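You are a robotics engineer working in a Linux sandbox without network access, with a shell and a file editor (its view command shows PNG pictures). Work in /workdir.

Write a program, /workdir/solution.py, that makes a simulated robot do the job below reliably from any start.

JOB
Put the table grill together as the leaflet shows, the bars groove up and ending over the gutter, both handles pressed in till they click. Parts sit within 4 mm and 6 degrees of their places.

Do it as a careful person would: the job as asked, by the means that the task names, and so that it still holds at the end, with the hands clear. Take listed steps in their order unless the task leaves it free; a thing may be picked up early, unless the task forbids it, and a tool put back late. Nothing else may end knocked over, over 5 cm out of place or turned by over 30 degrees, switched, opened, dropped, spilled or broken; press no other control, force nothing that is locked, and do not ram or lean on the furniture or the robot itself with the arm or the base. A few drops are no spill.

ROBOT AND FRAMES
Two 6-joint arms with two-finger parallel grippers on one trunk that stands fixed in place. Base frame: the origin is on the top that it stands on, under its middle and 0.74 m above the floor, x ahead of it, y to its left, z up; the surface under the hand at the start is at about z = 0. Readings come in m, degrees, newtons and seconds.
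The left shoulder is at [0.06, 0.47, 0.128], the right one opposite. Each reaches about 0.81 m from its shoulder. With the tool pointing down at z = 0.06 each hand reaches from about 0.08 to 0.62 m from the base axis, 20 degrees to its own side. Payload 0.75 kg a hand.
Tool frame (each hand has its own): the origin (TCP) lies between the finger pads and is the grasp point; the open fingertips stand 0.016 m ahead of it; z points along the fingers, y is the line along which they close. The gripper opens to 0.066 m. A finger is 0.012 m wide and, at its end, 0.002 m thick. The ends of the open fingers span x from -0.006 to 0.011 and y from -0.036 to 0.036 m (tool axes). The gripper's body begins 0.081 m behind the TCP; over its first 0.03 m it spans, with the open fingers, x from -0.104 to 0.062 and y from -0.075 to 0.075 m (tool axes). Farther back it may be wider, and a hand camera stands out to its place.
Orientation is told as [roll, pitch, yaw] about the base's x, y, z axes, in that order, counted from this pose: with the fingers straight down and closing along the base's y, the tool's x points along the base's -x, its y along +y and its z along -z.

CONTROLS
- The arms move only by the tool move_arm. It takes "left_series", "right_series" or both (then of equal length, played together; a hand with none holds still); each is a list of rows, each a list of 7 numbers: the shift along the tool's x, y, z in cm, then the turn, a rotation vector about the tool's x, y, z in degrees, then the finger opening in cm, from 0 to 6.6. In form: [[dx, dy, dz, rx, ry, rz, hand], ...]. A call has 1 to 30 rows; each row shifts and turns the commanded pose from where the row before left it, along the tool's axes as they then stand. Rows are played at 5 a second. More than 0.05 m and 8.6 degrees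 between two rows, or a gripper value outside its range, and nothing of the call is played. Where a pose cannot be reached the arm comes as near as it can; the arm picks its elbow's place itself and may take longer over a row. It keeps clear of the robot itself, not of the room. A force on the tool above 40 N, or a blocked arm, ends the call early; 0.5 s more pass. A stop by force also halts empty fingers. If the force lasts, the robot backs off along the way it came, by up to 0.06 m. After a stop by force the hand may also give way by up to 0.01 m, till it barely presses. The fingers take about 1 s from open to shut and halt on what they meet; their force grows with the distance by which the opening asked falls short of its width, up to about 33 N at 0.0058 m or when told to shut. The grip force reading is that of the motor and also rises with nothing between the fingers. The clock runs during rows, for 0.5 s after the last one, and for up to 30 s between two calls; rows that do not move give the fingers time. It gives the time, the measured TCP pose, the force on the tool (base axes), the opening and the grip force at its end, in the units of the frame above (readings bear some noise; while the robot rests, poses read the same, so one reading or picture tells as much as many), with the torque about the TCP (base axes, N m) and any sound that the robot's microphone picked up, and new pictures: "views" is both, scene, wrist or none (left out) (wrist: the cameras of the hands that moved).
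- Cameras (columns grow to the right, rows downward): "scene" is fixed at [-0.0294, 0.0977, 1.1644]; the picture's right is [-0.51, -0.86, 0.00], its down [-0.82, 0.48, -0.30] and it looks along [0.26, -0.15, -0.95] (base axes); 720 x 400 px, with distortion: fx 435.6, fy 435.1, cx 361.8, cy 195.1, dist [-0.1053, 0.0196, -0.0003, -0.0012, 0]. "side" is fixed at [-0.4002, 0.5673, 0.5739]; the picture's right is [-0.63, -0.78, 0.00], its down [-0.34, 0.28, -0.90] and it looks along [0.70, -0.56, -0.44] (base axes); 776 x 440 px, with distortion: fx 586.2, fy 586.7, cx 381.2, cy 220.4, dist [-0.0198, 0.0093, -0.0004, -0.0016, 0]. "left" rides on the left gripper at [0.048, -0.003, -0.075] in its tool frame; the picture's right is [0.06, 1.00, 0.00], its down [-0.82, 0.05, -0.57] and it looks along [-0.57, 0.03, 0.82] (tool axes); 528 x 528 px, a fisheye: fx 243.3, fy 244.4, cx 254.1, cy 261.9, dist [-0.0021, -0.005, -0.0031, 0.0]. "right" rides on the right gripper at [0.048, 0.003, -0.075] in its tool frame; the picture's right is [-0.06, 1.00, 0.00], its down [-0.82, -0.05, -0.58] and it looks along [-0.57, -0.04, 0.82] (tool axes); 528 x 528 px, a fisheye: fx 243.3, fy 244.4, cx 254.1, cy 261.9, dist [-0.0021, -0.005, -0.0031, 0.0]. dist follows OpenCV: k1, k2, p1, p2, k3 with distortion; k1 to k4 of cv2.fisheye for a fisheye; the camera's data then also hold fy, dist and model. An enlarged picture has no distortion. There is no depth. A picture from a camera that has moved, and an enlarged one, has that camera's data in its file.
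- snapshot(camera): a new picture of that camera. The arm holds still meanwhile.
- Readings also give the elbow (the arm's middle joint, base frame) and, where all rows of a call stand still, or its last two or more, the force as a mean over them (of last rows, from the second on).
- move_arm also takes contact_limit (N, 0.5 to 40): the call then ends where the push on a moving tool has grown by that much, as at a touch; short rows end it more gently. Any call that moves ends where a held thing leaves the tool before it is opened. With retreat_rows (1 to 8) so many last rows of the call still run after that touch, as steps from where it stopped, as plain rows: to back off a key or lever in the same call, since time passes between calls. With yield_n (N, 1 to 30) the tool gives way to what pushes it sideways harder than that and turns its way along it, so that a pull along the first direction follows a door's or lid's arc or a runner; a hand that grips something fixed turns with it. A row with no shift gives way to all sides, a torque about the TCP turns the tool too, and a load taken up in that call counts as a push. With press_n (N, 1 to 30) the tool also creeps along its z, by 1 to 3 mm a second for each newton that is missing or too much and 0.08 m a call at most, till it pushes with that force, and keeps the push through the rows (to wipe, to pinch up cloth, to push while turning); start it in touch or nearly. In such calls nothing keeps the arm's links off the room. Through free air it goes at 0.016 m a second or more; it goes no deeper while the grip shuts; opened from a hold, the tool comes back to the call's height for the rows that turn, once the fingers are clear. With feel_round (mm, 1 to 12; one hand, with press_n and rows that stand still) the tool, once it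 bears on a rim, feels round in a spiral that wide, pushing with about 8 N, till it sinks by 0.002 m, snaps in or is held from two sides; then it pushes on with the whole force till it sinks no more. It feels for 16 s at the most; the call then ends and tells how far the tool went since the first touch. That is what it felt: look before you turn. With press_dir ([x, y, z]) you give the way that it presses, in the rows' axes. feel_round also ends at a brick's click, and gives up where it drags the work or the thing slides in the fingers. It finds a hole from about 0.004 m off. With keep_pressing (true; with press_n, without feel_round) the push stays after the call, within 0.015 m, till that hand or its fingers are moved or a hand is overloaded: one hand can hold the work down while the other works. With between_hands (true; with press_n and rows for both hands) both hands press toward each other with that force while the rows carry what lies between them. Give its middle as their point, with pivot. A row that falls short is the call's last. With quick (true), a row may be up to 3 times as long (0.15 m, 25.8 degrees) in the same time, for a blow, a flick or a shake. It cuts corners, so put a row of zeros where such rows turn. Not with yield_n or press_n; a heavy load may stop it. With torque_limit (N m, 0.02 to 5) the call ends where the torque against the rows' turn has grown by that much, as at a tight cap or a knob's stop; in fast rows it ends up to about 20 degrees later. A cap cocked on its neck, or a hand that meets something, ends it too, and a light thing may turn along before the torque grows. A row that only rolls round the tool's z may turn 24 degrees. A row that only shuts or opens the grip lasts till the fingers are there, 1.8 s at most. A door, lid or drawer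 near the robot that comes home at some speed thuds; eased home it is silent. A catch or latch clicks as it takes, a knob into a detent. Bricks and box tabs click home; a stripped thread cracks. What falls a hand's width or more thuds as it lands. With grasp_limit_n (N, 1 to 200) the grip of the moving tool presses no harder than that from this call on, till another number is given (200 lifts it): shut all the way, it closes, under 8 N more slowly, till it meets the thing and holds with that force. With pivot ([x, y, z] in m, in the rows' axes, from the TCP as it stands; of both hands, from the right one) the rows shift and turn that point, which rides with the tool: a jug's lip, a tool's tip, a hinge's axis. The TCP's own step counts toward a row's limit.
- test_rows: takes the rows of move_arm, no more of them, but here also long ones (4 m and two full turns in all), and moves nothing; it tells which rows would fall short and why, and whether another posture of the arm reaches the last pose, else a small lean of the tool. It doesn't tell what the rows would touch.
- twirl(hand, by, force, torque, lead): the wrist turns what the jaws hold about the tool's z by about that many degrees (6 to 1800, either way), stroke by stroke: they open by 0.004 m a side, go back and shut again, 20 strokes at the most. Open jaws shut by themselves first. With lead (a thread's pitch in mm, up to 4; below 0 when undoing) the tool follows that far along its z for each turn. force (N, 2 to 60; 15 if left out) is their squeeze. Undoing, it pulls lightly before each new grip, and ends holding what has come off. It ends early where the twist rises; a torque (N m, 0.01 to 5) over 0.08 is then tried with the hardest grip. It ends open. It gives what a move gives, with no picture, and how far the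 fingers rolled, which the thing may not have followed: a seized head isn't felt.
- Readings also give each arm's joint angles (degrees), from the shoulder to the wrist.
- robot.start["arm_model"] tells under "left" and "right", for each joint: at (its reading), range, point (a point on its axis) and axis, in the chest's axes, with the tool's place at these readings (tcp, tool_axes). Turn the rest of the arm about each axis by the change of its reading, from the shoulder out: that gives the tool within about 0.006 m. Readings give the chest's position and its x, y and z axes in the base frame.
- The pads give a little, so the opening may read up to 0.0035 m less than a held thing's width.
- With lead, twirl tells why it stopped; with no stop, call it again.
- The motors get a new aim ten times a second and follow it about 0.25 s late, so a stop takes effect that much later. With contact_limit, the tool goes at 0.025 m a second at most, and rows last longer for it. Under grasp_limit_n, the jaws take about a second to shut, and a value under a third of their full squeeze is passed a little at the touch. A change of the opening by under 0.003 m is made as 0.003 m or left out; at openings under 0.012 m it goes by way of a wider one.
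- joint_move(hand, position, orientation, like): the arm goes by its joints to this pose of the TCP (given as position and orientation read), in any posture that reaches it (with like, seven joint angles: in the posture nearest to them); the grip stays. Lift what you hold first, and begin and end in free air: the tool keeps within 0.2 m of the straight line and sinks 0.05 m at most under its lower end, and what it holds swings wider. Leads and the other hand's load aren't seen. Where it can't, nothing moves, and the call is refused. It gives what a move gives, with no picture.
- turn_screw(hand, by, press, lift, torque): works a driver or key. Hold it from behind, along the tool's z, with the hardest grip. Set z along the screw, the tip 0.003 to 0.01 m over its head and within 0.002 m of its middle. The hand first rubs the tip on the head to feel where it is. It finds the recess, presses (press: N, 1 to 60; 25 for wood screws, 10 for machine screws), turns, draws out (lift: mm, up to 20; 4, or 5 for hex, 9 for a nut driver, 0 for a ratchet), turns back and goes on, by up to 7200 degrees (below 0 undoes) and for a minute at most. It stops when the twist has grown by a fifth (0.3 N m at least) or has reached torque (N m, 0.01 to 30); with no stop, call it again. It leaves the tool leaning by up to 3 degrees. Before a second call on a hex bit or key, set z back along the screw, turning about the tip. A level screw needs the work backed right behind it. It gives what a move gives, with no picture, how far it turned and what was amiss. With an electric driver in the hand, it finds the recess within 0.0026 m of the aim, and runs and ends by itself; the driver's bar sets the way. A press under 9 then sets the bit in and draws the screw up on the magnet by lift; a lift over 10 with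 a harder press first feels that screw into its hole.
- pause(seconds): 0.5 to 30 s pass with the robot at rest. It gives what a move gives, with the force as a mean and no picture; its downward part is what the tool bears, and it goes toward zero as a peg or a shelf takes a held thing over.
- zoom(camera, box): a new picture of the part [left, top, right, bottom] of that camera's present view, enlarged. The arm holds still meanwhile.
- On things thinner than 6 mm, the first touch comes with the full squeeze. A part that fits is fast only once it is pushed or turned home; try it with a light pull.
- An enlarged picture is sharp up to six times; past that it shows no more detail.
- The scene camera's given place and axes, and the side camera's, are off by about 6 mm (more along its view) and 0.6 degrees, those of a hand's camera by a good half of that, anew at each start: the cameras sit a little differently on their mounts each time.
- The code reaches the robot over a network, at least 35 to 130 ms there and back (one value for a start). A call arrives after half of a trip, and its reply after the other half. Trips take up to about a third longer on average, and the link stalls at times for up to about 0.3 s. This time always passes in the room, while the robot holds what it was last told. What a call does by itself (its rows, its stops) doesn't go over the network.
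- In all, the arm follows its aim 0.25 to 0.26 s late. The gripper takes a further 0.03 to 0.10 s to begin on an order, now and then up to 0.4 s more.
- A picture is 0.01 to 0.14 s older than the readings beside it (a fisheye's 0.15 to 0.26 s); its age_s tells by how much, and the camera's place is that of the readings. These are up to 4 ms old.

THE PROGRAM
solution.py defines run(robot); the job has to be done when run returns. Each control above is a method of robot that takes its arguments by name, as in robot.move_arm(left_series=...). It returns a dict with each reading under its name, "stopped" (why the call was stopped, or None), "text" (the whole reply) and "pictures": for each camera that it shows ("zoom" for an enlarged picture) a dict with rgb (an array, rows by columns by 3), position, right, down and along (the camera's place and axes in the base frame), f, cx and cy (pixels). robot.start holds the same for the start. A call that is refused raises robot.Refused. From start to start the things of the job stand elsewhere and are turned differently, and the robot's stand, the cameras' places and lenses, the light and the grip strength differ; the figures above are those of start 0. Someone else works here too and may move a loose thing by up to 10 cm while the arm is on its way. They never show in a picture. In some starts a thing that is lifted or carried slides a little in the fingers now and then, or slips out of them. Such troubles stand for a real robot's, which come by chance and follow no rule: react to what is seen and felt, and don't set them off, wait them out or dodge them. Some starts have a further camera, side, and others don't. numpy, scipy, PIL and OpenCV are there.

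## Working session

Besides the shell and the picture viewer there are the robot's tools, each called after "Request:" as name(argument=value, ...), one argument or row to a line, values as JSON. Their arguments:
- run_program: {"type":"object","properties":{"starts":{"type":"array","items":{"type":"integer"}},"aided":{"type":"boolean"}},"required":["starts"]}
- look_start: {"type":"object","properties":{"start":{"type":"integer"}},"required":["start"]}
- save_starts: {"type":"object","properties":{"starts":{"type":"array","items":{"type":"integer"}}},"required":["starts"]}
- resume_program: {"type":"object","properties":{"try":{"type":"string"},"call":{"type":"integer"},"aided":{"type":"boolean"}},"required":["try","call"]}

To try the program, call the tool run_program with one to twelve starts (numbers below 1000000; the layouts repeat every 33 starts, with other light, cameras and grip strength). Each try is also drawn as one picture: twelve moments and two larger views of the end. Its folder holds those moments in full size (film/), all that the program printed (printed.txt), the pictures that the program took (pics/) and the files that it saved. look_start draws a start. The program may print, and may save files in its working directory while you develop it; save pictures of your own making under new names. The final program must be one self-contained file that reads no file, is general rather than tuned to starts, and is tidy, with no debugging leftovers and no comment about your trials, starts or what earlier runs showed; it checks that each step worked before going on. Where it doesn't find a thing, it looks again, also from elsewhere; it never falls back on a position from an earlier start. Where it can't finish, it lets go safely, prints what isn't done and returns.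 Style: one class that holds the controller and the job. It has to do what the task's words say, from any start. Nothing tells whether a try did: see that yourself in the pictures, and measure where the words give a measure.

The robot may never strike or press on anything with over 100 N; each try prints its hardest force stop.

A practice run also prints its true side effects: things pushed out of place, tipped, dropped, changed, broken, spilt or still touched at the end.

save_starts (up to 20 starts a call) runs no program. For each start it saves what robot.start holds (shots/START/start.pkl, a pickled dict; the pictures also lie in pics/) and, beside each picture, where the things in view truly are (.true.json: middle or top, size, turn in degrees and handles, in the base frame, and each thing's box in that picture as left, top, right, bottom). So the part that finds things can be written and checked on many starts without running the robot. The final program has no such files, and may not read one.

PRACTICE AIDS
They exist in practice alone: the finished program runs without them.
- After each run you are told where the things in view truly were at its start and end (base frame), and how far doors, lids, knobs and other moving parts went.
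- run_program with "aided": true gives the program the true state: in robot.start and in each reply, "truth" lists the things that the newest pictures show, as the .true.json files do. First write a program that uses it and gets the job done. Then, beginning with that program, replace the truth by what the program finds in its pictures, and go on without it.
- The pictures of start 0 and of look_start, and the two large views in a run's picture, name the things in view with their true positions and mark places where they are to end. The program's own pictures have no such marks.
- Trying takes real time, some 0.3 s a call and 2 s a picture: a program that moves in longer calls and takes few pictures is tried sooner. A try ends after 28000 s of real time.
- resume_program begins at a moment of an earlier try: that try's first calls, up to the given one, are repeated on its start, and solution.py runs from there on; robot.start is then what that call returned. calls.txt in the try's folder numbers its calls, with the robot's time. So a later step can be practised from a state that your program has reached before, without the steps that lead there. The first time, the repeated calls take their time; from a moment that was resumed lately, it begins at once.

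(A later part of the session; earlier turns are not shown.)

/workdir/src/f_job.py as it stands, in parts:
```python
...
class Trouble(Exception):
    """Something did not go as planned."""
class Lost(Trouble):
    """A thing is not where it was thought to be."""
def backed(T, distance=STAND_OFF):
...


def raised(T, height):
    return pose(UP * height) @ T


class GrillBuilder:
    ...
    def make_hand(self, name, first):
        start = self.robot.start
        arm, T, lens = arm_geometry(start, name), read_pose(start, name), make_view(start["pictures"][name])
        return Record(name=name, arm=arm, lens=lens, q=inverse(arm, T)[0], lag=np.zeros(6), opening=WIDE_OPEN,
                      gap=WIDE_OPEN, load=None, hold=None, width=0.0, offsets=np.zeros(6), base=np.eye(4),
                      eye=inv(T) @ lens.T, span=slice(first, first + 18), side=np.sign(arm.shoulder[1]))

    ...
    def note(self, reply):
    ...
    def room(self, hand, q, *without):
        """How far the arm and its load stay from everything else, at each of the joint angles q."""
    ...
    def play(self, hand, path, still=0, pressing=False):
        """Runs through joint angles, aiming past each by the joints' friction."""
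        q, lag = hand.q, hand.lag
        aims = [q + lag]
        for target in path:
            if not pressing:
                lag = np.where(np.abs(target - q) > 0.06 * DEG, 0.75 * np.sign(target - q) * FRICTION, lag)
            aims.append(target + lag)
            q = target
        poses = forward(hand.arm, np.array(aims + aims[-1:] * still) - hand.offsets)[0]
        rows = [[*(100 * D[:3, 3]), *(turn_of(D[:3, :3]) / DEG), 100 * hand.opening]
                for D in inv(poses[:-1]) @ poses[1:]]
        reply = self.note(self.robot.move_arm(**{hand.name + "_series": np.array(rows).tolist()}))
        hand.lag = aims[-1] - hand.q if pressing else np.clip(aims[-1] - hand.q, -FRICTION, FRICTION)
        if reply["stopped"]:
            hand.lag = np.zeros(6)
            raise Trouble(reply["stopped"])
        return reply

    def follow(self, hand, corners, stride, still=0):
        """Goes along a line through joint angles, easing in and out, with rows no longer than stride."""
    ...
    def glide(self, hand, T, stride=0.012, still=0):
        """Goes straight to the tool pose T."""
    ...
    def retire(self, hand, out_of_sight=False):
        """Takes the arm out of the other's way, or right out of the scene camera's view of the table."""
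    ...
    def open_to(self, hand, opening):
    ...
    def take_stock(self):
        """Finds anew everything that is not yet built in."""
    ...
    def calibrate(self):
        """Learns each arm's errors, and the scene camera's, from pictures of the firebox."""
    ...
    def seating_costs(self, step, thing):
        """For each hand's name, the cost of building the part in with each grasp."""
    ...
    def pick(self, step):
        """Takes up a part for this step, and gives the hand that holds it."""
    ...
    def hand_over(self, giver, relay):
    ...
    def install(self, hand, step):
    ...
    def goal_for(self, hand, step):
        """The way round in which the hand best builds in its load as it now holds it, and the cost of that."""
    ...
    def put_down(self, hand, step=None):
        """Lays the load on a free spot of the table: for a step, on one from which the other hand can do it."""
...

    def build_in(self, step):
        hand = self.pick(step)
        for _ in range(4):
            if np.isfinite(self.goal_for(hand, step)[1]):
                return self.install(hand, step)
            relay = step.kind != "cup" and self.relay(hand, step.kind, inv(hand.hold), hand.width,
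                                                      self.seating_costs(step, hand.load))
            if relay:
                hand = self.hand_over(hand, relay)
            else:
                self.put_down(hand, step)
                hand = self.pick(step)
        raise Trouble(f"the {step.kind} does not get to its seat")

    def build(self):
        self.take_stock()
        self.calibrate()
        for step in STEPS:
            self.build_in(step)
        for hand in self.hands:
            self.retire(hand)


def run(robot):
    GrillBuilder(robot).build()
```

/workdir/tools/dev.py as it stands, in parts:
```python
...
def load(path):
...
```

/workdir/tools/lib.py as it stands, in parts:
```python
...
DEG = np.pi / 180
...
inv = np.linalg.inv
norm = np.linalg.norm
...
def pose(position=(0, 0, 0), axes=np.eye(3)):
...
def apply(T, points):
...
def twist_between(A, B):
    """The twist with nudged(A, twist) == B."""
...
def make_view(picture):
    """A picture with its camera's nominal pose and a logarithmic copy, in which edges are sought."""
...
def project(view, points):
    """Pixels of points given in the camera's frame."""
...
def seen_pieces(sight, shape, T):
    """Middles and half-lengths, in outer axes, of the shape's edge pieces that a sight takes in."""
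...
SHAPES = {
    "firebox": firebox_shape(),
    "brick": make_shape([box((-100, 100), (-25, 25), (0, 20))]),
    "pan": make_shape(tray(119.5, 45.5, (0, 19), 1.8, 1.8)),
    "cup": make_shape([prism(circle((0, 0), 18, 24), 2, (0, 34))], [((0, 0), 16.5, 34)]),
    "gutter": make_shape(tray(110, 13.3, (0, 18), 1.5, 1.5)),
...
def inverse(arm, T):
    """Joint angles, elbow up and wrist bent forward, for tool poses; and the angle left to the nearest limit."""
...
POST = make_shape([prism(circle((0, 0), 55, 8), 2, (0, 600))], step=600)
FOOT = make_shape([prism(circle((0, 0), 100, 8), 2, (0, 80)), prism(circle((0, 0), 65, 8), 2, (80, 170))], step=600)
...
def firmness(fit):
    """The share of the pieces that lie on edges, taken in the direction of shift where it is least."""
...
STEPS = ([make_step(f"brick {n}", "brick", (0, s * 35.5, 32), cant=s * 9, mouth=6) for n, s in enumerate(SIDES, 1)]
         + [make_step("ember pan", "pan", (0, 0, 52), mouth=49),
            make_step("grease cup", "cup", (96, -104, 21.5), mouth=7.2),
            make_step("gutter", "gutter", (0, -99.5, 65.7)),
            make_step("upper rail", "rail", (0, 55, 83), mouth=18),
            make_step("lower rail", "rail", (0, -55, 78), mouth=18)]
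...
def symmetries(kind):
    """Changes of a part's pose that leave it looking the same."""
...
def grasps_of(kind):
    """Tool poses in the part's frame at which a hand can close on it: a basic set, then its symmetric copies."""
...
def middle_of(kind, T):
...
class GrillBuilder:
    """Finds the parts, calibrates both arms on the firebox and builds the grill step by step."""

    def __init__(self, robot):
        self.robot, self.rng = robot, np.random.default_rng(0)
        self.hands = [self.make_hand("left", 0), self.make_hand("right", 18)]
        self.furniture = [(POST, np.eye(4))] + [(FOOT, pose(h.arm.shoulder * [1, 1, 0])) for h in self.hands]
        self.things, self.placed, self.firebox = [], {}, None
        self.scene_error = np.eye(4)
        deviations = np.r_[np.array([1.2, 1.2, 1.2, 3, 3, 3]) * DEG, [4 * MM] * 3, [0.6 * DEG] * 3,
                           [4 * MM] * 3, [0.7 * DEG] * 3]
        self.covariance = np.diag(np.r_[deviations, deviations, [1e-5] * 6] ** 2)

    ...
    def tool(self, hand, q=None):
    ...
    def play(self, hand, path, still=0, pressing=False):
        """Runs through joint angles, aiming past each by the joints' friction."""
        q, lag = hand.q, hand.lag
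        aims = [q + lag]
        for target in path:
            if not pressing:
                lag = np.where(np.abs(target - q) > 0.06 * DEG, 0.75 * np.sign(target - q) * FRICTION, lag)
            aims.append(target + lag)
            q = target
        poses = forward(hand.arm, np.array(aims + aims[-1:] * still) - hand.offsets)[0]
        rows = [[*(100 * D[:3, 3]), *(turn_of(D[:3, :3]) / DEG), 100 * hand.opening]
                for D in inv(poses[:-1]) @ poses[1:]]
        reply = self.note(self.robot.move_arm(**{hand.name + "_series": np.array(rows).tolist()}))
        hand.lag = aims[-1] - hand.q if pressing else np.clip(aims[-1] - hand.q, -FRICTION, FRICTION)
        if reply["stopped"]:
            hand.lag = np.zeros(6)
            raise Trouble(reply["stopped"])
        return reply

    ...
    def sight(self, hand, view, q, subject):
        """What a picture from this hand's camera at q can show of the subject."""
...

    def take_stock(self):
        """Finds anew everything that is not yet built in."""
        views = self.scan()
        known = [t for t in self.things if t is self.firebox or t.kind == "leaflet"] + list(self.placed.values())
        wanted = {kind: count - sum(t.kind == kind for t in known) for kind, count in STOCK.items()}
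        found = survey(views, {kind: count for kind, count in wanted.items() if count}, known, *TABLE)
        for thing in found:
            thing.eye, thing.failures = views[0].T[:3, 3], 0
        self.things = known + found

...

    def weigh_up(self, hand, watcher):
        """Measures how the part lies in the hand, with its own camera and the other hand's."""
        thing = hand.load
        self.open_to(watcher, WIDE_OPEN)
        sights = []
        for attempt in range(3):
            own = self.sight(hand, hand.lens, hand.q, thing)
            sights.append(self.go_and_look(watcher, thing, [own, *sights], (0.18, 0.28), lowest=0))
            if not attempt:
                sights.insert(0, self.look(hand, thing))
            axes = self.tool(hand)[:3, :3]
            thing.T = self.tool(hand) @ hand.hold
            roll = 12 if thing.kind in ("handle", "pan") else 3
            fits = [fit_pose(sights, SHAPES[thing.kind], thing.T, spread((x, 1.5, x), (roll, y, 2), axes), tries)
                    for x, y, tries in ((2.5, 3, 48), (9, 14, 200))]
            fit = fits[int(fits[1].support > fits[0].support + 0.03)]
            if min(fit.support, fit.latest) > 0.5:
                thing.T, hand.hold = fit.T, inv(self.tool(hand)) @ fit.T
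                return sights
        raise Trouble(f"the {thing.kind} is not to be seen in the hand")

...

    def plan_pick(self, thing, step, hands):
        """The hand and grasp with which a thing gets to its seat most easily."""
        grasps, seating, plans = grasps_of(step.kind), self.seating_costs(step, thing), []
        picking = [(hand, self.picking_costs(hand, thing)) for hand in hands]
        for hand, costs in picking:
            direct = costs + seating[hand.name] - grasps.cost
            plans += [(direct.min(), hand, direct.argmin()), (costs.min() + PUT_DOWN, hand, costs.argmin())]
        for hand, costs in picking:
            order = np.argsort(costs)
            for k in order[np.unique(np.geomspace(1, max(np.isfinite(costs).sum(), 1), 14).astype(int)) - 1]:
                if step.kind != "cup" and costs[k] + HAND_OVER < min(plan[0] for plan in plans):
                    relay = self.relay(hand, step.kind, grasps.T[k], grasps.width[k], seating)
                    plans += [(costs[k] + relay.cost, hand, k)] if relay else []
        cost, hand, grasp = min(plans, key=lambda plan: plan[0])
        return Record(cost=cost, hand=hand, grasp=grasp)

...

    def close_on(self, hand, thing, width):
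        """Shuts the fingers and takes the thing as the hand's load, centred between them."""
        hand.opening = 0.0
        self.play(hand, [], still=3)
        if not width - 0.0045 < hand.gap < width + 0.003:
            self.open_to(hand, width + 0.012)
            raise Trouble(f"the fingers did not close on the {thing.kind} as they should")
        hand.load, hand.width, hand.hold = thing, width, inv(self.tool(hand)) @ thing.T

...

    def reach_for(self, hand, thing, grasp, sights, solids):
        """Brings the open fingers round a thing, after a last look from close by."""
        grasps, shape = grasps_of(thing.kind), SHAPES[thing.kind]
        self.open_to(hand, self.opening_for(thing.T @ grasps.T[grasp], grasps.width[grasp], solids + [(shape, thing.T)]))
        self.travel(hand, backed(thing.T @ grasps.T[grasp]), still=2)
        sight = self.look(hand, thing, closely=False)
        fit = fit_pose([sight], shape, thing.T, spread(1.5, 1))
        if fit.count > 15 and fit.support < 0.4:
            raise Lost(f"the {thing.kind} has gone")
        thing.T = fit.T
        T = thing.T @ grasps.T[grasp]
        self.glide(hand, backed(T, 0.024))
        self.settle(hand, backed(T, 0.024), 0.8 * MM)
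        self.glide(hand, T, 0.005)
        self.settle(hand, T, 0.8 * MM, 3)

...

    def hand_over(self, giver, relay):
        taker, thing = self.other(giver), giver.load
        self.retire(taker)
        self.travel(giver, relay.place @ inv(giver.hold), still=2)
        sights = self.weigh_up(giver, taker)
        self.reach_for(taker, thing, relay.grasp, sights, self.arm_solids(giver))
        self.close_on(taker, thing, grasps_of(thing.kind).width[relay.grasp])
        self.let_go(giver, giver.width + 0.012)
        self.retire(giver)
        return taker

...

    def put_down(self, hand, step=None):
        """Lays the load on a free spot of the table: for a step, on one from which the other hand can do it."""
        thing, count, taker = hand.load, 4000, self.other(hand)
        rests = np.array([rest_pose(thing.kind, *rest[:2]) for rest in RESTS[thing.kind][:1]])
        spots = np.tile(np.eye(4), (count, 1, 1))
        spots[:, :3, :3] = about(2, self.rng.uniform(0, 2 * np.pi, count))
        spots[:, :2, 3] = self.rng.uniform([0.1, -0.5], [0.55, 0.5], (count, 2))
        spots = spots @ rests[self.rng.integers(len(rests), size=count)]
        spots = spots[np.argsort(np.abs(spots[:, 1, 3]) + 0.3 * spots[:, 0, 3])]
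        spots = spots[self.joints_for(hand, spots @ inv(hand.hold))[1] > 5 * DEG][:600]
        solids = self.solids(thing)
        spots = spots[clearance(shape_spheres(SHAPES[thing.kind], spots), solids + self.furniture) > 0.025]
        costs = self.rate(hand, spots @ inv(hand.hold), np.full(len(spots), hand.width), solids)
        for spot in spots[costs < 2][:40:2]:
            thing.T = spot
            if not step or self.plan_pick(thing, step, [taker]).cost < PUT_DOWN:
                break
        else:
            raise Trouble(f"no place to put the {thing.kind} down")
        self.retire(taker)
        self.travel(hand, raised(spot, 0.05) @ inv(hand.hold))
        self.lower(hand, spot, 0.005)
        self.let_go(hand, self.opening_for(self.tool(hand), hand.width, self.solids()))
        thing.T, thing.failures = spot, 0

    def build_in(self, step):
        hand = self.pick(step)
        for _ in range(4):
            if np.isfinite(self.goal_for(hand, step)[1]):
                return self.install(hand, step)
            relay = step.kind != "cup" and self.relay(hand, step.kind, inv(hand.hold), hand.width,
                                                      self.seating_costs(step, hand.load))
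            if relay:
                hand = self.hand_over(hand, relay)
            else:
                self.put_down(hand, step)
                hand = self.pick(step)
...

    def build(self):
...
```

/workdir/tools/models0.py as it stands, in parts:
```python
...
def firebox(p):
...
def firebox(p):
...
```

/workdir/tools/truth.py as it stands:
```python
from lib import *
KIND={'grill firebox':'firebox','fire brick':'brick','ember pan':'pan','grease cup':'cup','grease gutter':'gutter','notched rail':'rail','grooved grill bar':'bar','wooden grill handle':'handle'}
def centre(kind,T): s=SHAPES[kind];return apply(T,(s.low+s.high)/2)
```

```bash
cd /workdir; cat > tools/dev_tail.py <<'E'


# ================= dev hooks (never in the final file)
import pickle, time, traceback, sys, os, base64, zlib
np.set_printoptions(precision=1, suppress=True, linewidth=220)
_D = Record(calls=0, t0=time.time(), b=None, n=0, truth=[], sim=0, depth=0, log=[])
_KIND={'grill firebox':'firebox','fire brick':'brick','ember pan':'pan','grease cup':'cup','grease gutter':'gutter','notched rail':'rail','grooved grill bar':'bar','wooden grill handle':'handle'}
_NAME={id(v):k for k,v in SHAPES.items()}
_print=print
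def print(*a): _print('[%d]'%_D.calls+' '*_D.depth,*a,flush=True)
class _Spy:
    def __init__(s,r): s.r=r;s.start=r.start;s.Refused=r.Refused
    def __getattr__(s,name):
        f=getattr(s.r,name)
        def g(**kw):
            r=f(**kw);_D.calls+=1;_D.sim=r.get('time',0);_D.last=r
            if r.get('truth'): _D.truth=r['truth']
            odd=[l for l in r['text'].split('\n') if not l.startswith(('time','left','right','chest')) and name in('move_arm','pause')]
            if odd: print('  TEXT',odd)
            return r
        return g
def _draw(sight,shape,T):
    v=sight.view;im=np.ascontiguousarray((255*(v.rgb/255.)**.65).astype(np.uint8))
    mid,half=seen_pieces(sight,shape,T);M=inv(sight.camera)
    for p,q in zip(project(v,apply(M,mid-.4*half)),project(v,apply(M,mid+.4*half))):
        cv2.line(im,tuple(np.round(p*16).astype(int)),tuple(np.round(q*16).astype(int)),(0,255,0),1,cv2.LINE_AA,4)
    return cv2.resize(im,(528,528)) if im.shape[:2]!=(528,528) else im
_fit=fit_pose
def fit_pose(sights,shape,T,cov,tries=48):
    r=_fit(sights,shape,T,cov,tries);who=sys._getframe(1).f_code.co_name;k=_NAME.get(id(shape))
    if who in('judge',): return r
    tw=twist_between(T,r.T);s=''
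    if k in _KIND.values() and _D.truth:
        c=[np.array(t['centre'])-middle_of(k,r.T) for t in _D.truth if _KIND.get(t['name'])==k]
        if c: s='truth-fit %s'%(min(c,key=norm)*1000)
    line='fit %s/%s n=%d sup %.2f/%.2f cnt %d d %s %s %s'%(who,k,len(sights),r.support,r.latest,r.count,tw[:3]*1000,tw[3:]/DEG,s)
    if who=='anchor':
        if VERBOSE>1 or (r.count>60 and r.support<.45 and VERBOSE): print(' ',line)
        return r
    if who=='inspect' and VERBOSE<2: return r
    _D.log.append((line,sights,shape,r.T,r.support,r.count))
    return r
def _flush():
    if not _D.log: return
    n=max(len(l[1]) for l in _D.log);last=[l for l in _D.log if len(l[1])==n]
    line,sights,shape,T,_,_=max(last,key=lambda l:(l[4]-.35)*l[5]**.5)
    if VERBOSE>1:
        for l in last: print(' ',l[0])
    else: print(' ',line,' others',[round(l[4],2) for l in last] if len(last)>1 else '')
    cv2.imwrite('o%04d_%s.jpg'%(_D.calls,line.split()[1].replace('/','_')),np.hstack([_draw(s,shape,T) for s in sights[-3:]])[...,::-1]);_D.log=[]
def _wrap(name,show=None):
    f=getattr(GrillBuilder,name,None)
    if not f: return
    def g(self,*a,**kw):
        _flush()
        tag=' '.join(getattr(x,'name',None) or getattr(x,'kind','') for x in a if isinstance(x,Record))
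        if show is None: print(name,tag);_D.depth+=1
        try: r=f(self,*a,**kw)
        except Trouble as e:
            _flush()
            if not hasattr(e,'told'): e.told=1;print('TROUBLE',e,[x.name for x in traceback.extract_tb(sys.exc_info()[2]) if x.name!='g'])
            raise
        finally:
            if show is None: _D.depth-=1
        _flush()
        if show: s=show(self,r,*a);s and print(name,tag,s)
        return r
    setattr(GrillBuilder,name,g)
def _state(b):
    d={k:v for k,v in vars(b).items() if k not in('robot',)}
    d['furniture']=None
    return pickle.dumps(d)
def _miss(s,r,h,T,*a):
    t=twist_between(T,s.tool(h));return VERBOSE>1 and '%s %s lag %s F %s'%(t[:3]*1000,t[3:]/DEG,h.lag/DEG,np.array(_D.last[h.name+'_ft_force']))
def _plan(s,p,thing,*a):
    G=grasps_of(thing.kind).T[p.grasp];return '%s cost %.1f at %s z %s'%(p.hand.name,p.cost,G[:3,3]*1000,np.round(G[:3,2],1))
def _saved(s,r,*a):
    open('state_%04d.pkl'%_D.calls,'wb').write(_state(s));return 'saved t=%.0f real %.0f'%(_D.sim,time.time()-_D.t0)
def _within(s,r,step,thing):
    t=min((twist_between(step.seat@S,inv(s.firebox.T)@thing.T) for S in symmetries(step.kind)),key=lambda t:norm(t[3:]));return 'off seat %s %s'%(t[:3]*1000,t[3:]/DEG)
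for _n in('pick','hand_over','install','put_down','take_stock','press_home','recover'): _wrap(_n)
for _n in('inspect','weigh_up','reach_for'): _wrap(_n,lambda *a:'')
_wrap('settle',_miss);_wrap('plan_pick',_plan);_wrap('verify',_within)
_wrap('close_on',lambda s,r,h,*a:'gap %.1f'%(h.gap*1000))
_wrap('calibrate',lambda s,r:'%s'%[(h.offsets/DEG) for h in s.hands]+_saved(s,r))
_wrap('build_in',_saved)
def run(robot):
    spy=_Spy(robot)
    if RESUME:
        _D.calls=RESUME[0];b=GrillBuilder.__new__(GrillBuilder);vars(b).update(pickle.loads(zlib.decompress(base64.b64decode(RESUME[1]))));b.robot=spy
        b.furniture=[(POST,np.eye(4))]+[(FOOT,pose(h.arm.shoulder*[1,1,0])) for h in b.hands]
    else: b=GrillBuilder(spy)
    try: SCRIPT(b)
    except Exception: _flush();_print(traceback.format_exc())
    print('END sim %.0f real %.0f'%(_D.sim,time.time()-_D.t0))
E
cat > tools/build.py <<'E'
"""build.py [final | dev [v=N] [resume=runs/X/state_N.pkl] [script=file]]"""
import glob,sys,re,base64,zlib,pickle
files=sorted(glob.glob('/workdir/src/[a-z]_*.py'))
t='\n\n'.join(open(f).read().rstrip('\n')+'\n' for f in files)
open('/workdir/tools/lib.py','w').write(t)
opt=dict(a.split('=') for a in sys.argv[1:] if '=' in a)
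if 'final' in sys.argv: open('/workdir/solution.py','w').write(t)
if 'dev' in sys.argv:
    res=None
    if 'resume' in opt:
        d=pickle.load(open(opt['resume'],'rb'))
        for h in d['hands']: h.lens.rgb=h.lens.log=None
        res=(int(re.findall(r'\d+',opt['resume'])[-1]),base64.b64encode(zlib.compress(pickle.dumps(d))).decode())
    script=open(opt['script']).read() if 'script' in opt else 'def SCRIPT(b): b.build()\n'
    open('/workdir/solution.py','w').write(t+'\nVERBOSE=%s\nRESUME=%r\n'%(opt.get('v',1),res)+script+open('/workdir/tools/dev_tail.py').read())
E
sed -i "s/    d\['furniture'\]=None/    d['furniture']=None\n    for h in d['hands']: h.lens.rgb=h.lens.log=None/" tools/dev_tail.py
python3 tools/build.py dev v=2; python3 -c "import solution"
```

```text
(no output)
```

Request:
run_program(
  starts=[0],
  aided=true,
)

```text
start 0: the program ran to its end; ended at 40 s after 18 calls; force stops 0; side effects: none; picture: runs/011_start0/film.png
truly, at the start (base frame, m): grill firebox middle [0.232, -0.052, 0.051], turned 10.0 degrees; fire brick middle [0.289, -0.236, 0.01], turned -3.0 degrees; fire brick middle [0.167, -0.317, 0.01], turned 0.0 degrees; ember pan middle [0.338, -0.515, 0.01], turned -50.0 degrees; grease cup middle [0.438, -0.044, 0.017], turned 95.0 degrees; grease gutter middle [0.557, -0.311, 0.009], turned -108.0 degrees; notched rail middle [0.46, 0.25, 0.02], turned -90.0 degrees; notched rail middle [0.546, 0.283, 0.015], turned -74.0 degrees; grooved grill bar middle [0.438, 0.437, 0.009], turned -89.0 degrees; grooved grill bar middle [0.315, 0.307, 0.019], turned -90.0 degrees; grooved grill bar middle [0.315, 0.269, 0.019], turned -90.0 degrees; grooved grill bar middle [0.315, 0.231, 0.019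], turned -90.0 degrees; grooved grill bar middle [0.315, 0.193, 0.019], turned -90.0 degrees; grooved grill bar middle [0.315, 0.155, 0.019], turned -90.0 degrees; wooden grill handle middle [0.522, 0.06, 0.007], turned 81.0 degrees; wooden grill handle middle [0.584, -0.125, 0.011], turned -119.0 degrees
truly, at the end (base frame, m): grill firebox middle [0.232, -0.052, 0.051], turned 10.0 degrees; fire brick middle [0.289, -0.236, 0.01], turned -3.0 degrees; fire brick middle [0.167, -0.317, 0.01], turned 0.0 degrees; ember pan middle [0.338, -0.515, 0.01], turned -50.0 degrees; grease cup middle [0.438, -0.044, 0.017], turned 95.0 degrees; grease gutter middle [0.557, -0.311, 0.009], turned -108.0 degrees; notched rail middle [0.46, 0.25, 0.02], turned -90.0 degrees; notched rail middle [0.546, 0.283, 0.015], turned -74.0 degrees; grooved grill bar middle [0.438, 0.437, 0.009], turned -89.0 degrees; grooved grill bar middle [0.315, 0.307, 0.019], turned -90.0 degrees; grooved grill bar middle [0.315, 0.269, 0.019], turned -90.0 degrees; grooved grill bar middle [0.315, 0.231, 0.019], turned -90.0 degrees; grooved grill bar middle [0.315, 0.193, 0.019], turned -90.0 degrees; grooved grill bar middle [0.315, 0.155, 0.019], turned -90.0 degrees; wooden grill handle middle [0.522, 0.06, 0.007], turned 81.0 degrees; wooden grill handle middle [0.584, -0.125, 0.011], turned -119.0 degrees
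[0] take_stock 
Traceback (most recent call last):
  File "solution.py", line 1629, in run
    try: SCRIPT(b)
         ~~~~~~^^^
  File "solution.py", line 1535, in SCRIPT
    def SCRIPT(b): b.build()
                   ~~~~~~~^^
  File "solution.py", line 1523, in build
    self.calibrate()
    ~~~~~~~~~~~~~~^^
  File "solution.py", line 1593, in g
    try: r=f(self,*a,**kw)
           ~^^^^^^^^^^^^^^
  File "solution.py", line 1211, in calibrate
    good += self.go_and_look(hand, self.firebox, (), distances, 40, margin).anchored
            ~~~~~~~~~~~~~~~~^^^^^^^^^^^^^^^^^^^^^^^^^^^^^^^^^^^^^^^^^^^^^^^
  File "solution.py", line 1162, in go_and_look
    return self.look(hand, subject, closely=subject is not self.firebox)
           ~~~~~~~~~^^^^^^^^^^^^^^^^^^^^^^^^^^^^^^^^^^^^^^^^^^^^^^^^^^^^
  File "solution.py", line 1113, in look
    view = make_view(self.note(self.robot.snapshot(camera=hand.name))["pictures"][hand.name])
                     ~~~~~~~~~^^^^^^^^^^^^^^^^^^^^^^^^^^^^^^^^^^^^^^^
  File "solution.py", line 956, in note
    hand.q = inverse(hand.arm, read_pose(reply, hand.name))[0] + hand.offsets
                               ~~~~~~~~~^^^^^^^^^^^^^^^^^^
  File "solution.py", line 413, in read_pose
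    axes = Rotation.from_euler("xyz", reply[hand + "_orientation"], degrees=True).as_matrix() @ DOWN_AXES
                                      ~~~~~^^^^^^^^^^^^^^^^^^^^^^^
KeyError: 'left_orientation'

[18] END sim 0 real 41
```

```bash
cd /workdir; python3 - <<'E'
s=open('/workdir/src/f_job.py').read()
s=s.replace('''        view = make_view(self.note(self.robot.snapshot(camera=hand.name))["pictures"][hand.name])
''','''        view = make_view(self.robot.snapshot(camera=hand.name)["pictures"][hand.name])
        hand.q = inverse(hand.arm, view.T @ inv(hand.mount))[0] + hand.offsets
''')
s=s.replace("eye=inv(T) @ lens.T, span","mount=inv(T) @ lens.T, eye=inv(T) @ lens.T, span")
open('/workdir/src/f_job.py','w').write(s)
E
sed -i "s/_D.sim=r.get('time',0);_D.last=r/_D.sim=r.get('time',_D.sim);_D.last=r if 'left_ft_force' in r else getattr(_D,'last',0)/" tools/dev_tail.py
cat > /tmp/ed.py <<'E'
import sys
def sub(f,*pairs):
    p='/workdir/'+f;s=open(p).read()
    for a,b in zip(pairs[::2],pairs[1::2]):
        assert s.count(a)==1,(s.count(a),a)
        s=s.replace(a,b)
    open(p,'w').write(s)
def between(f,a,b,new):
    p='/workdir/'+f;s=open(p).read();i=s.index(a);j=s.index(b,i+1) if b else len(s)
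    open(p,'w').write(s[:i]+new+s[j:])
E
cp /tmp/ed.py tools/ed.py; python3 tools/build.py dev v=2; python3 -c "
import json;print(json.load(open('runs/010_start0/pics/355_right.json')))"
```

```text
{'position': [0.4244, -0.1405, 0.2102], 'right': [-0.1822, 0.9684, 0.1704], 'down': [0.4949, -0.0594, 0.8669], 'along': [0.8496, 0.2424, -0.4684], 'f': 243.3, 'cx': 254.1, 'cy': 261.9, 'fy': 244.4, 'dist': [-0.0021, -0.005, -0.0031, 0.0], 'model': 'fisheye', 'age_s': 0.176}
```

Request:
run_program(
  starts=[0],
  aided=true,
)

```text
start 0: the program ran to its end; ended at 124 s after 57 calls; force stops 0; side effects: none; picture: runs/012_start0/film.png
truly, at the start (base frame, m): grill firebox middle [0.232, -0.052, 0.051], turned 10.0 degrees; fire brick middle [0.289, -0.236, 0.01], turned -3.0 degrees; fire brick middle [0.167, -0.317, 0.01], turned 0.0 degrees; ember pan middle [0.338, -0.515, 0.01], turned -50.0 degrees; grease cup middle [0.438, -0.044, 0.017], turned 95.0 degrees; grease gutter middle [0.557, -0.311, 0.009], turned -108.0 degrees; notched rail middle [0.46, 0.25, 0.02], turned -90.0 degrees; notched rail middle [0.546, 0.283, 0.015], turned -74.0 degrees; grooved grill bar middle [0.438, 0.437, 0.009], turned -89.0 degrees; grooved grill bar middle [0.315, 0.307, 0.019], turned -90.0 degrees; grooved grill bar middle [0.315, 0.269, 0.019], turned -90.0 degrees; grooved grill bar middle [0.315, 0.231, 0.019], turned -90.0 degrees; grooved grill bar middle [0.315, 0.193, 0.019], turned -90.0 degrees; grooved grill bar middle [0.315, 0.155, 0.019], turned -90.0 degrees; wooden grill handle middle [0.522, 0.06, 0.007], turned 81.0 degrees; wooden grill handle middle [0.584, -0.125, 0.011], turned -119.0 degrees
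truly, at the end (base frame, m): grill firebox middle [0.232, -0.052, 0.051], turned 10.0 degrees; fire brick middle [0.213, -0.25, 0.01], turned -4.0 degrees; fire brick middle [0.167, -0.317, 0.01], turned 0.0 degrees; ember pan middle [0.338, -0.515, 0.01], turned -50.0 degrees; grease cup middle [0.438, -0.044, 0.017], turned 95.0 degrees; grease gutter middle [0.557, -0.311, 0.009], turned -108.0 degrees; notched rail middle [0.46, 0.25, 0.02], turned -90.0 degrees; notched rail middle [0.546, 0.283, 0.015], turned -74.0 degrees; grooved grill bar middle [0.438, 0.437, 0.009], turned -89.0 degrees; grooved grill bar middle [0.315, 0.307, 0.019], turned -90.0 degrees; grooved grill bar middle [0.315, 0.269, 0.019], turned -90.0 degrees; grooved grill bar middle [0.315, 0.231, 0.019], turned -90.0 degrees; grooved grill bar middle [0.315, 0.193, 0.019], turned -90.0 degrees; grooved grill bar middle [0.315, 0.155, 0.019], turned -90.0 degrees; wooden grill handle middle [0.522, 0.06, 0.007], turned 81.0 degrees; wooden grill handle middle [0.584, -0.125, 0.011], turned -119.0 degrees
3 -0.1] [0.1 0.1 0. ] truth-fit [-4.2 -2.3  0.6]
[37]   fit anchor/firebox n=1 sup 0.73/0.73 cnt 523 d [ -0.6 -15.3 -11.6] [-1.2 -2.   2.8] truth-fit [-2.9 12.1 11.5]
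[39]   fit anchor/firebox n=1 sup 0.73/0.73 cnt 604 d [-1.6  8.2  4.4] [ 0.7  0.3 -0.1] truth-fit [-1.4 -8.8 -3.6]
[41]   fit anchor/firebox n=1 sup 0.75/0.75 cnt 584 d [0.7 0.3 0.3] [-0.  -0.1  0. ] truth-fit [-2.8 -2.   0.2]
[43]   fit anchor/firebox n=1 sup 0.77/0.77 cnt 648 d [ 0.1 -0.4  0.1] [-0. -0. -0.] truth-fit [-2.4 -1.6  0.4]
[45]   fit anchor/firebox n=1 sup 0.75/0.75 cnt 479 d [-0.3 -0.6 -0.8] [-0.2 -0.1  0. ] truth-fit [-1.9 -1.5  1.2]
[47]   fit anchor/firebox n=1 sup 0.77/0.77 cnt 674 d [-0.1 -0.1  0.3] [0.1 0.1 0. ] truth-fit [-1.8 -2.   0.2]
[49]   fit anchor/firebox n=1 sup 0.73/0.73 cnt 494 d [-0.3 -0.1  0.1] [-0.1 -0.2 -0. ] truth-fit [-1.5 -2.   0.3]
[51]   fit anchor/firebox n=1 sup 0.74/0.74 cnt 552 d [-0.3 -0.3  0.1] [-0.1 -0.   0. ] truth-fit [-1.3 -1.8  0.4]
[53] calibrate  [array([-0.9,  0.3, -0.1,  3.9, -0.3, -2. ]), array([-0.5,  0.4,  0. ,  2.2, -0.4,  2.3])]saved t=118 real 108
[53] pick brick 1
[55]    fit anchor/firebox n=1 sup 0.77/0.77 cnt 216 d [-0.3  1.1  0.7] [ 0.1 -0.1 -0.1] truth-fit [-1.  -3.1 -0.2]
[57]    fit anchor/firebox n=1 sup 0.83/0.83 cnt 172 d [0.1 0.1 0.8] [ 0.2 -0.1 -0. ] truth-fit [-1.3 -2.  -0.2]
[57]    fit refit/brick n=1 sup 0.56/0.56 cnt 73 d [ -5.5 -15.   -4.2] [ 2.7 -0.1 -0.1] truth-fit [-72.8  -0.1   5.3]
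[57]    fit refit/brick n=2 sup 0.37/0.09 cnt 123 d [ -4.2 -15.5  -3.9] [2.4 0.3 0.1] truth-fit [-74.2   0.3   4.9]
[57]  TROUBLE the brick has gone ['inspect']
Traceback (most recent call last):
  File "solution.py", line 1630, in run
    try: SCRIPT(b)
         ~~~~~~^^^
  File "solution.py", line 1536, in SCRIPT
    def SCRIPT(b): b.build()
                   ~~~~~~~^^
  File "solution.py", line 1526, in build
    self.build_in(step)
    ~~~~~~~~~~~~~^^^^^^
  File "solution.py", line 1594, in g
    try: r=f(self,*a,**kw)
           ~^^^^^^^^^^^^^^
  File "solution.py", line 1509, in build_in
    hand = self.pick(step)
  File "solution.py", line 1594, in g
    try: r=f(self,*a,**kw)
           ~^^^^^^^^^^^^^^
  File "solution.py", line 1420, in pick
    sights = self.inspect(hand, thing)
  File "solution.py", line 1594, in g
    try: r=f(self,*a,**kw)
           ~^^^^^^^^^^^^^^
  File "solution.py", line 1242, in inspect
    raise Lost(f"the {thing.kind} has gone")
<run_path>.Lost: the brick has gone

[57] END sim 124 real 114
```

```bash
cd /workdir
python3 - <<'E'
import sys;sys.path.insert(0,'tools')
from ed import *
sub('tools/dev_tail.py',"def print(*a): _print('[%d]'%_D.calls+' '*_D.depth,*a,flush=True)","_LOG=open('dev.txt','w')\ndef print(*a): _print('[%d]'%_D.calls+' '*_D.depth,*a,flush=True,file=_LOG)",
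"_flush();_print(traceback.format_exc())","_flush();print(traceback.format_exc());_print('CRASH',traceback.format_exc()[-200:])",
"sup %.2f/%.2f cnt %d d %s %s %s'%(who,k,len(sights),r.support,r.latest,r.count","sup %.2f/%.2f firm %.2f cnt %d d %s %s %s'%(who,k,len(sights),r.support,r.latest,firmness(r),r.count",
"if VERBOSE>1 or (r.count>60","if VERBOSE>2 or (r.count>60")
between('src/f_job.py','    def build_in(self, step):',None,'''    def build_in(self, step):
        hand = next((hand for hand in self.hands if hand.load), None) or self.pick(step)
        for _ in range(4):
            if np.isfinite(self.goal_for(hand, step)[1]):
                return self.install(hand, step)
            relay = step.kind != "cup" and self.relay(hand, step.kind, inv(hand.hold), hand.width,
                                                      self.seating_costs(step, hand.load))
            if relay:
                hand = self.hand_over(hand, relay)
            else:
                self.put_down(hand, step)
                hand = self.pick(step)
        raise Trouble(f"the {step.kind} does not get to its seat")

    def recover(self):
        """Takes the hands out of whatever they are near."""
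        for hand in self.hands:
            if not hand.load and hand.opening == 0:
                self.open_to(hand, hand.width + 0.01)
            if self.room(hand, hand.q) < 0.02:
                T = self.tool(hand)
                self.glide(hand, raised(T, 0.05) if hand.load else backed(T), 0.008)

    def build(self):
        self.take_stock()
        self.calibrate()
        for step in STEPS:
            for _ in range(5):
                try:
                    self.build_in(step)
                    break
                except Trouble as trouble:
                    print(f"{step.name}: {trouble}")
                    self.recover()
                    if isinstance(trouble, Lost):
                        self.take_stock()
            else:
                return
        for hand in self.hands:
            self.retire(hand)


def run(robot):
    GrillBuilder(robot).build()
''')
sub('src/f_job.py','''            hand.lag = np.zeros(6)
            raise Trouble(reply["stopped"])''','''            hand.lag = np.zeros(6)
            if hand.load and "force" not in reply["stopped"]:
                hand.load = None
                raise Lost(reply["stopped"])
            raise Trouble(reply["stopped"])''')
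E
python3 tools/build.py dev v=2
```

```text
(no output)
```

Request:
run_program(
  starts=[0],
  aided=true,
)

```text
start 0: the program ran to its end; ended at 656 s after 304 calls; force stops 1, the hardest at 41 N; side effects: gr brick is still touched; picture: runs/013_start0/film.png
truly, at the start (base frame, m): grill firebox middle [0.232, -0.052, 0.051], turned 10.0 degrees; fire brick middle [0.289, -0.236, 0.01], turned -3.0 degrees; fire brick middle [0.167, -0.317, 0.01], turned 0.0 degrees; ember pan middle [0.338, -0.515, 0.01], turned -50.0 degrees; grease cup middle [0.438, -0.044, 0.017], turned 95.0 degrees; grease gutter middle [0.557, -0.311, 0.009], turned -108.0 degrees; notched rail middle [0.46, 0.25, 0.02], turned -90.0 degrees; notched rail middle [0.546, 0.283, 0.015], turned -74.0 degrees; grooved grill bar middle [0.438, 0.437, 0.009], turned -89.0 degrees; grooved grill bar middle [0.315, 0.307, 0.019], turned -90.0 degrees; grooved grill bar middle [0.315, 0.269, 0.019], turned -90.0 degrees; grooved grill bar middle [0.315, 0.231, 0.019], turned -90.0 degrees; grooved grill bar middle [0.315, 0.193, 0.019], turned -90.0 degrees; grooved grill bar middle [0.315, 0.155, 0.019], turned -90.0 degrees; wooden grill handle middle [0.522, 0.06, 0.007], turned 81.0 degrees; wooden grill handle middle [0.584, -0.125, 0.011], turned -119.0 degrees
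truly, at the end (base frame, m): grill firebox middle [0.232, -0.052, 0.051], turned 10.0 degrees; fire brick middle [0.233, -0.062, 0.044], turned -171.0 degrees; fire brick middle [0.242, -0.061, 0.137], turned -171.0 degrees; ember pan middle [0.338, -0.515, 0.01], turned -50.0 degrees; grease cup middle [0.438, -0.044, 0.017], turned 95.0 degrees; grease gutter middle [0.557, -0.311, 0.009], turned -108.0 degrees; notched rail middle [0.46, 0.25, 0.02], turned -90.0 degrees; notched rail middle [0.546, 0.283, 0.015], turned -74.0 degrees; grooved grill bar middle [0.438, 0.437, 0.009], turned -89.0 degrees; grooved grill bar middle [0.315, 0.307, 0.019], turned -90.0 degrees; grooved grill bar middle [0.315, 0.269, 0.019], turned -90.0 degrees; grooved grill bar middle [0.315, 0.231, 0.019], turned -90.0 degrees; grooved grill bar middle [0.315, 0.193, 0.019], turned -90.0 degrees; grooved grill bar middle [0.315, 0.155, 0.019], turned -90.0 degrees; wooden grill handle middle [0.522, 0.06, 0.007], turned 81.0 degrees; wooden grill handle middle [0.584, -0.125, 0.011], turned -119.0 degrees
```

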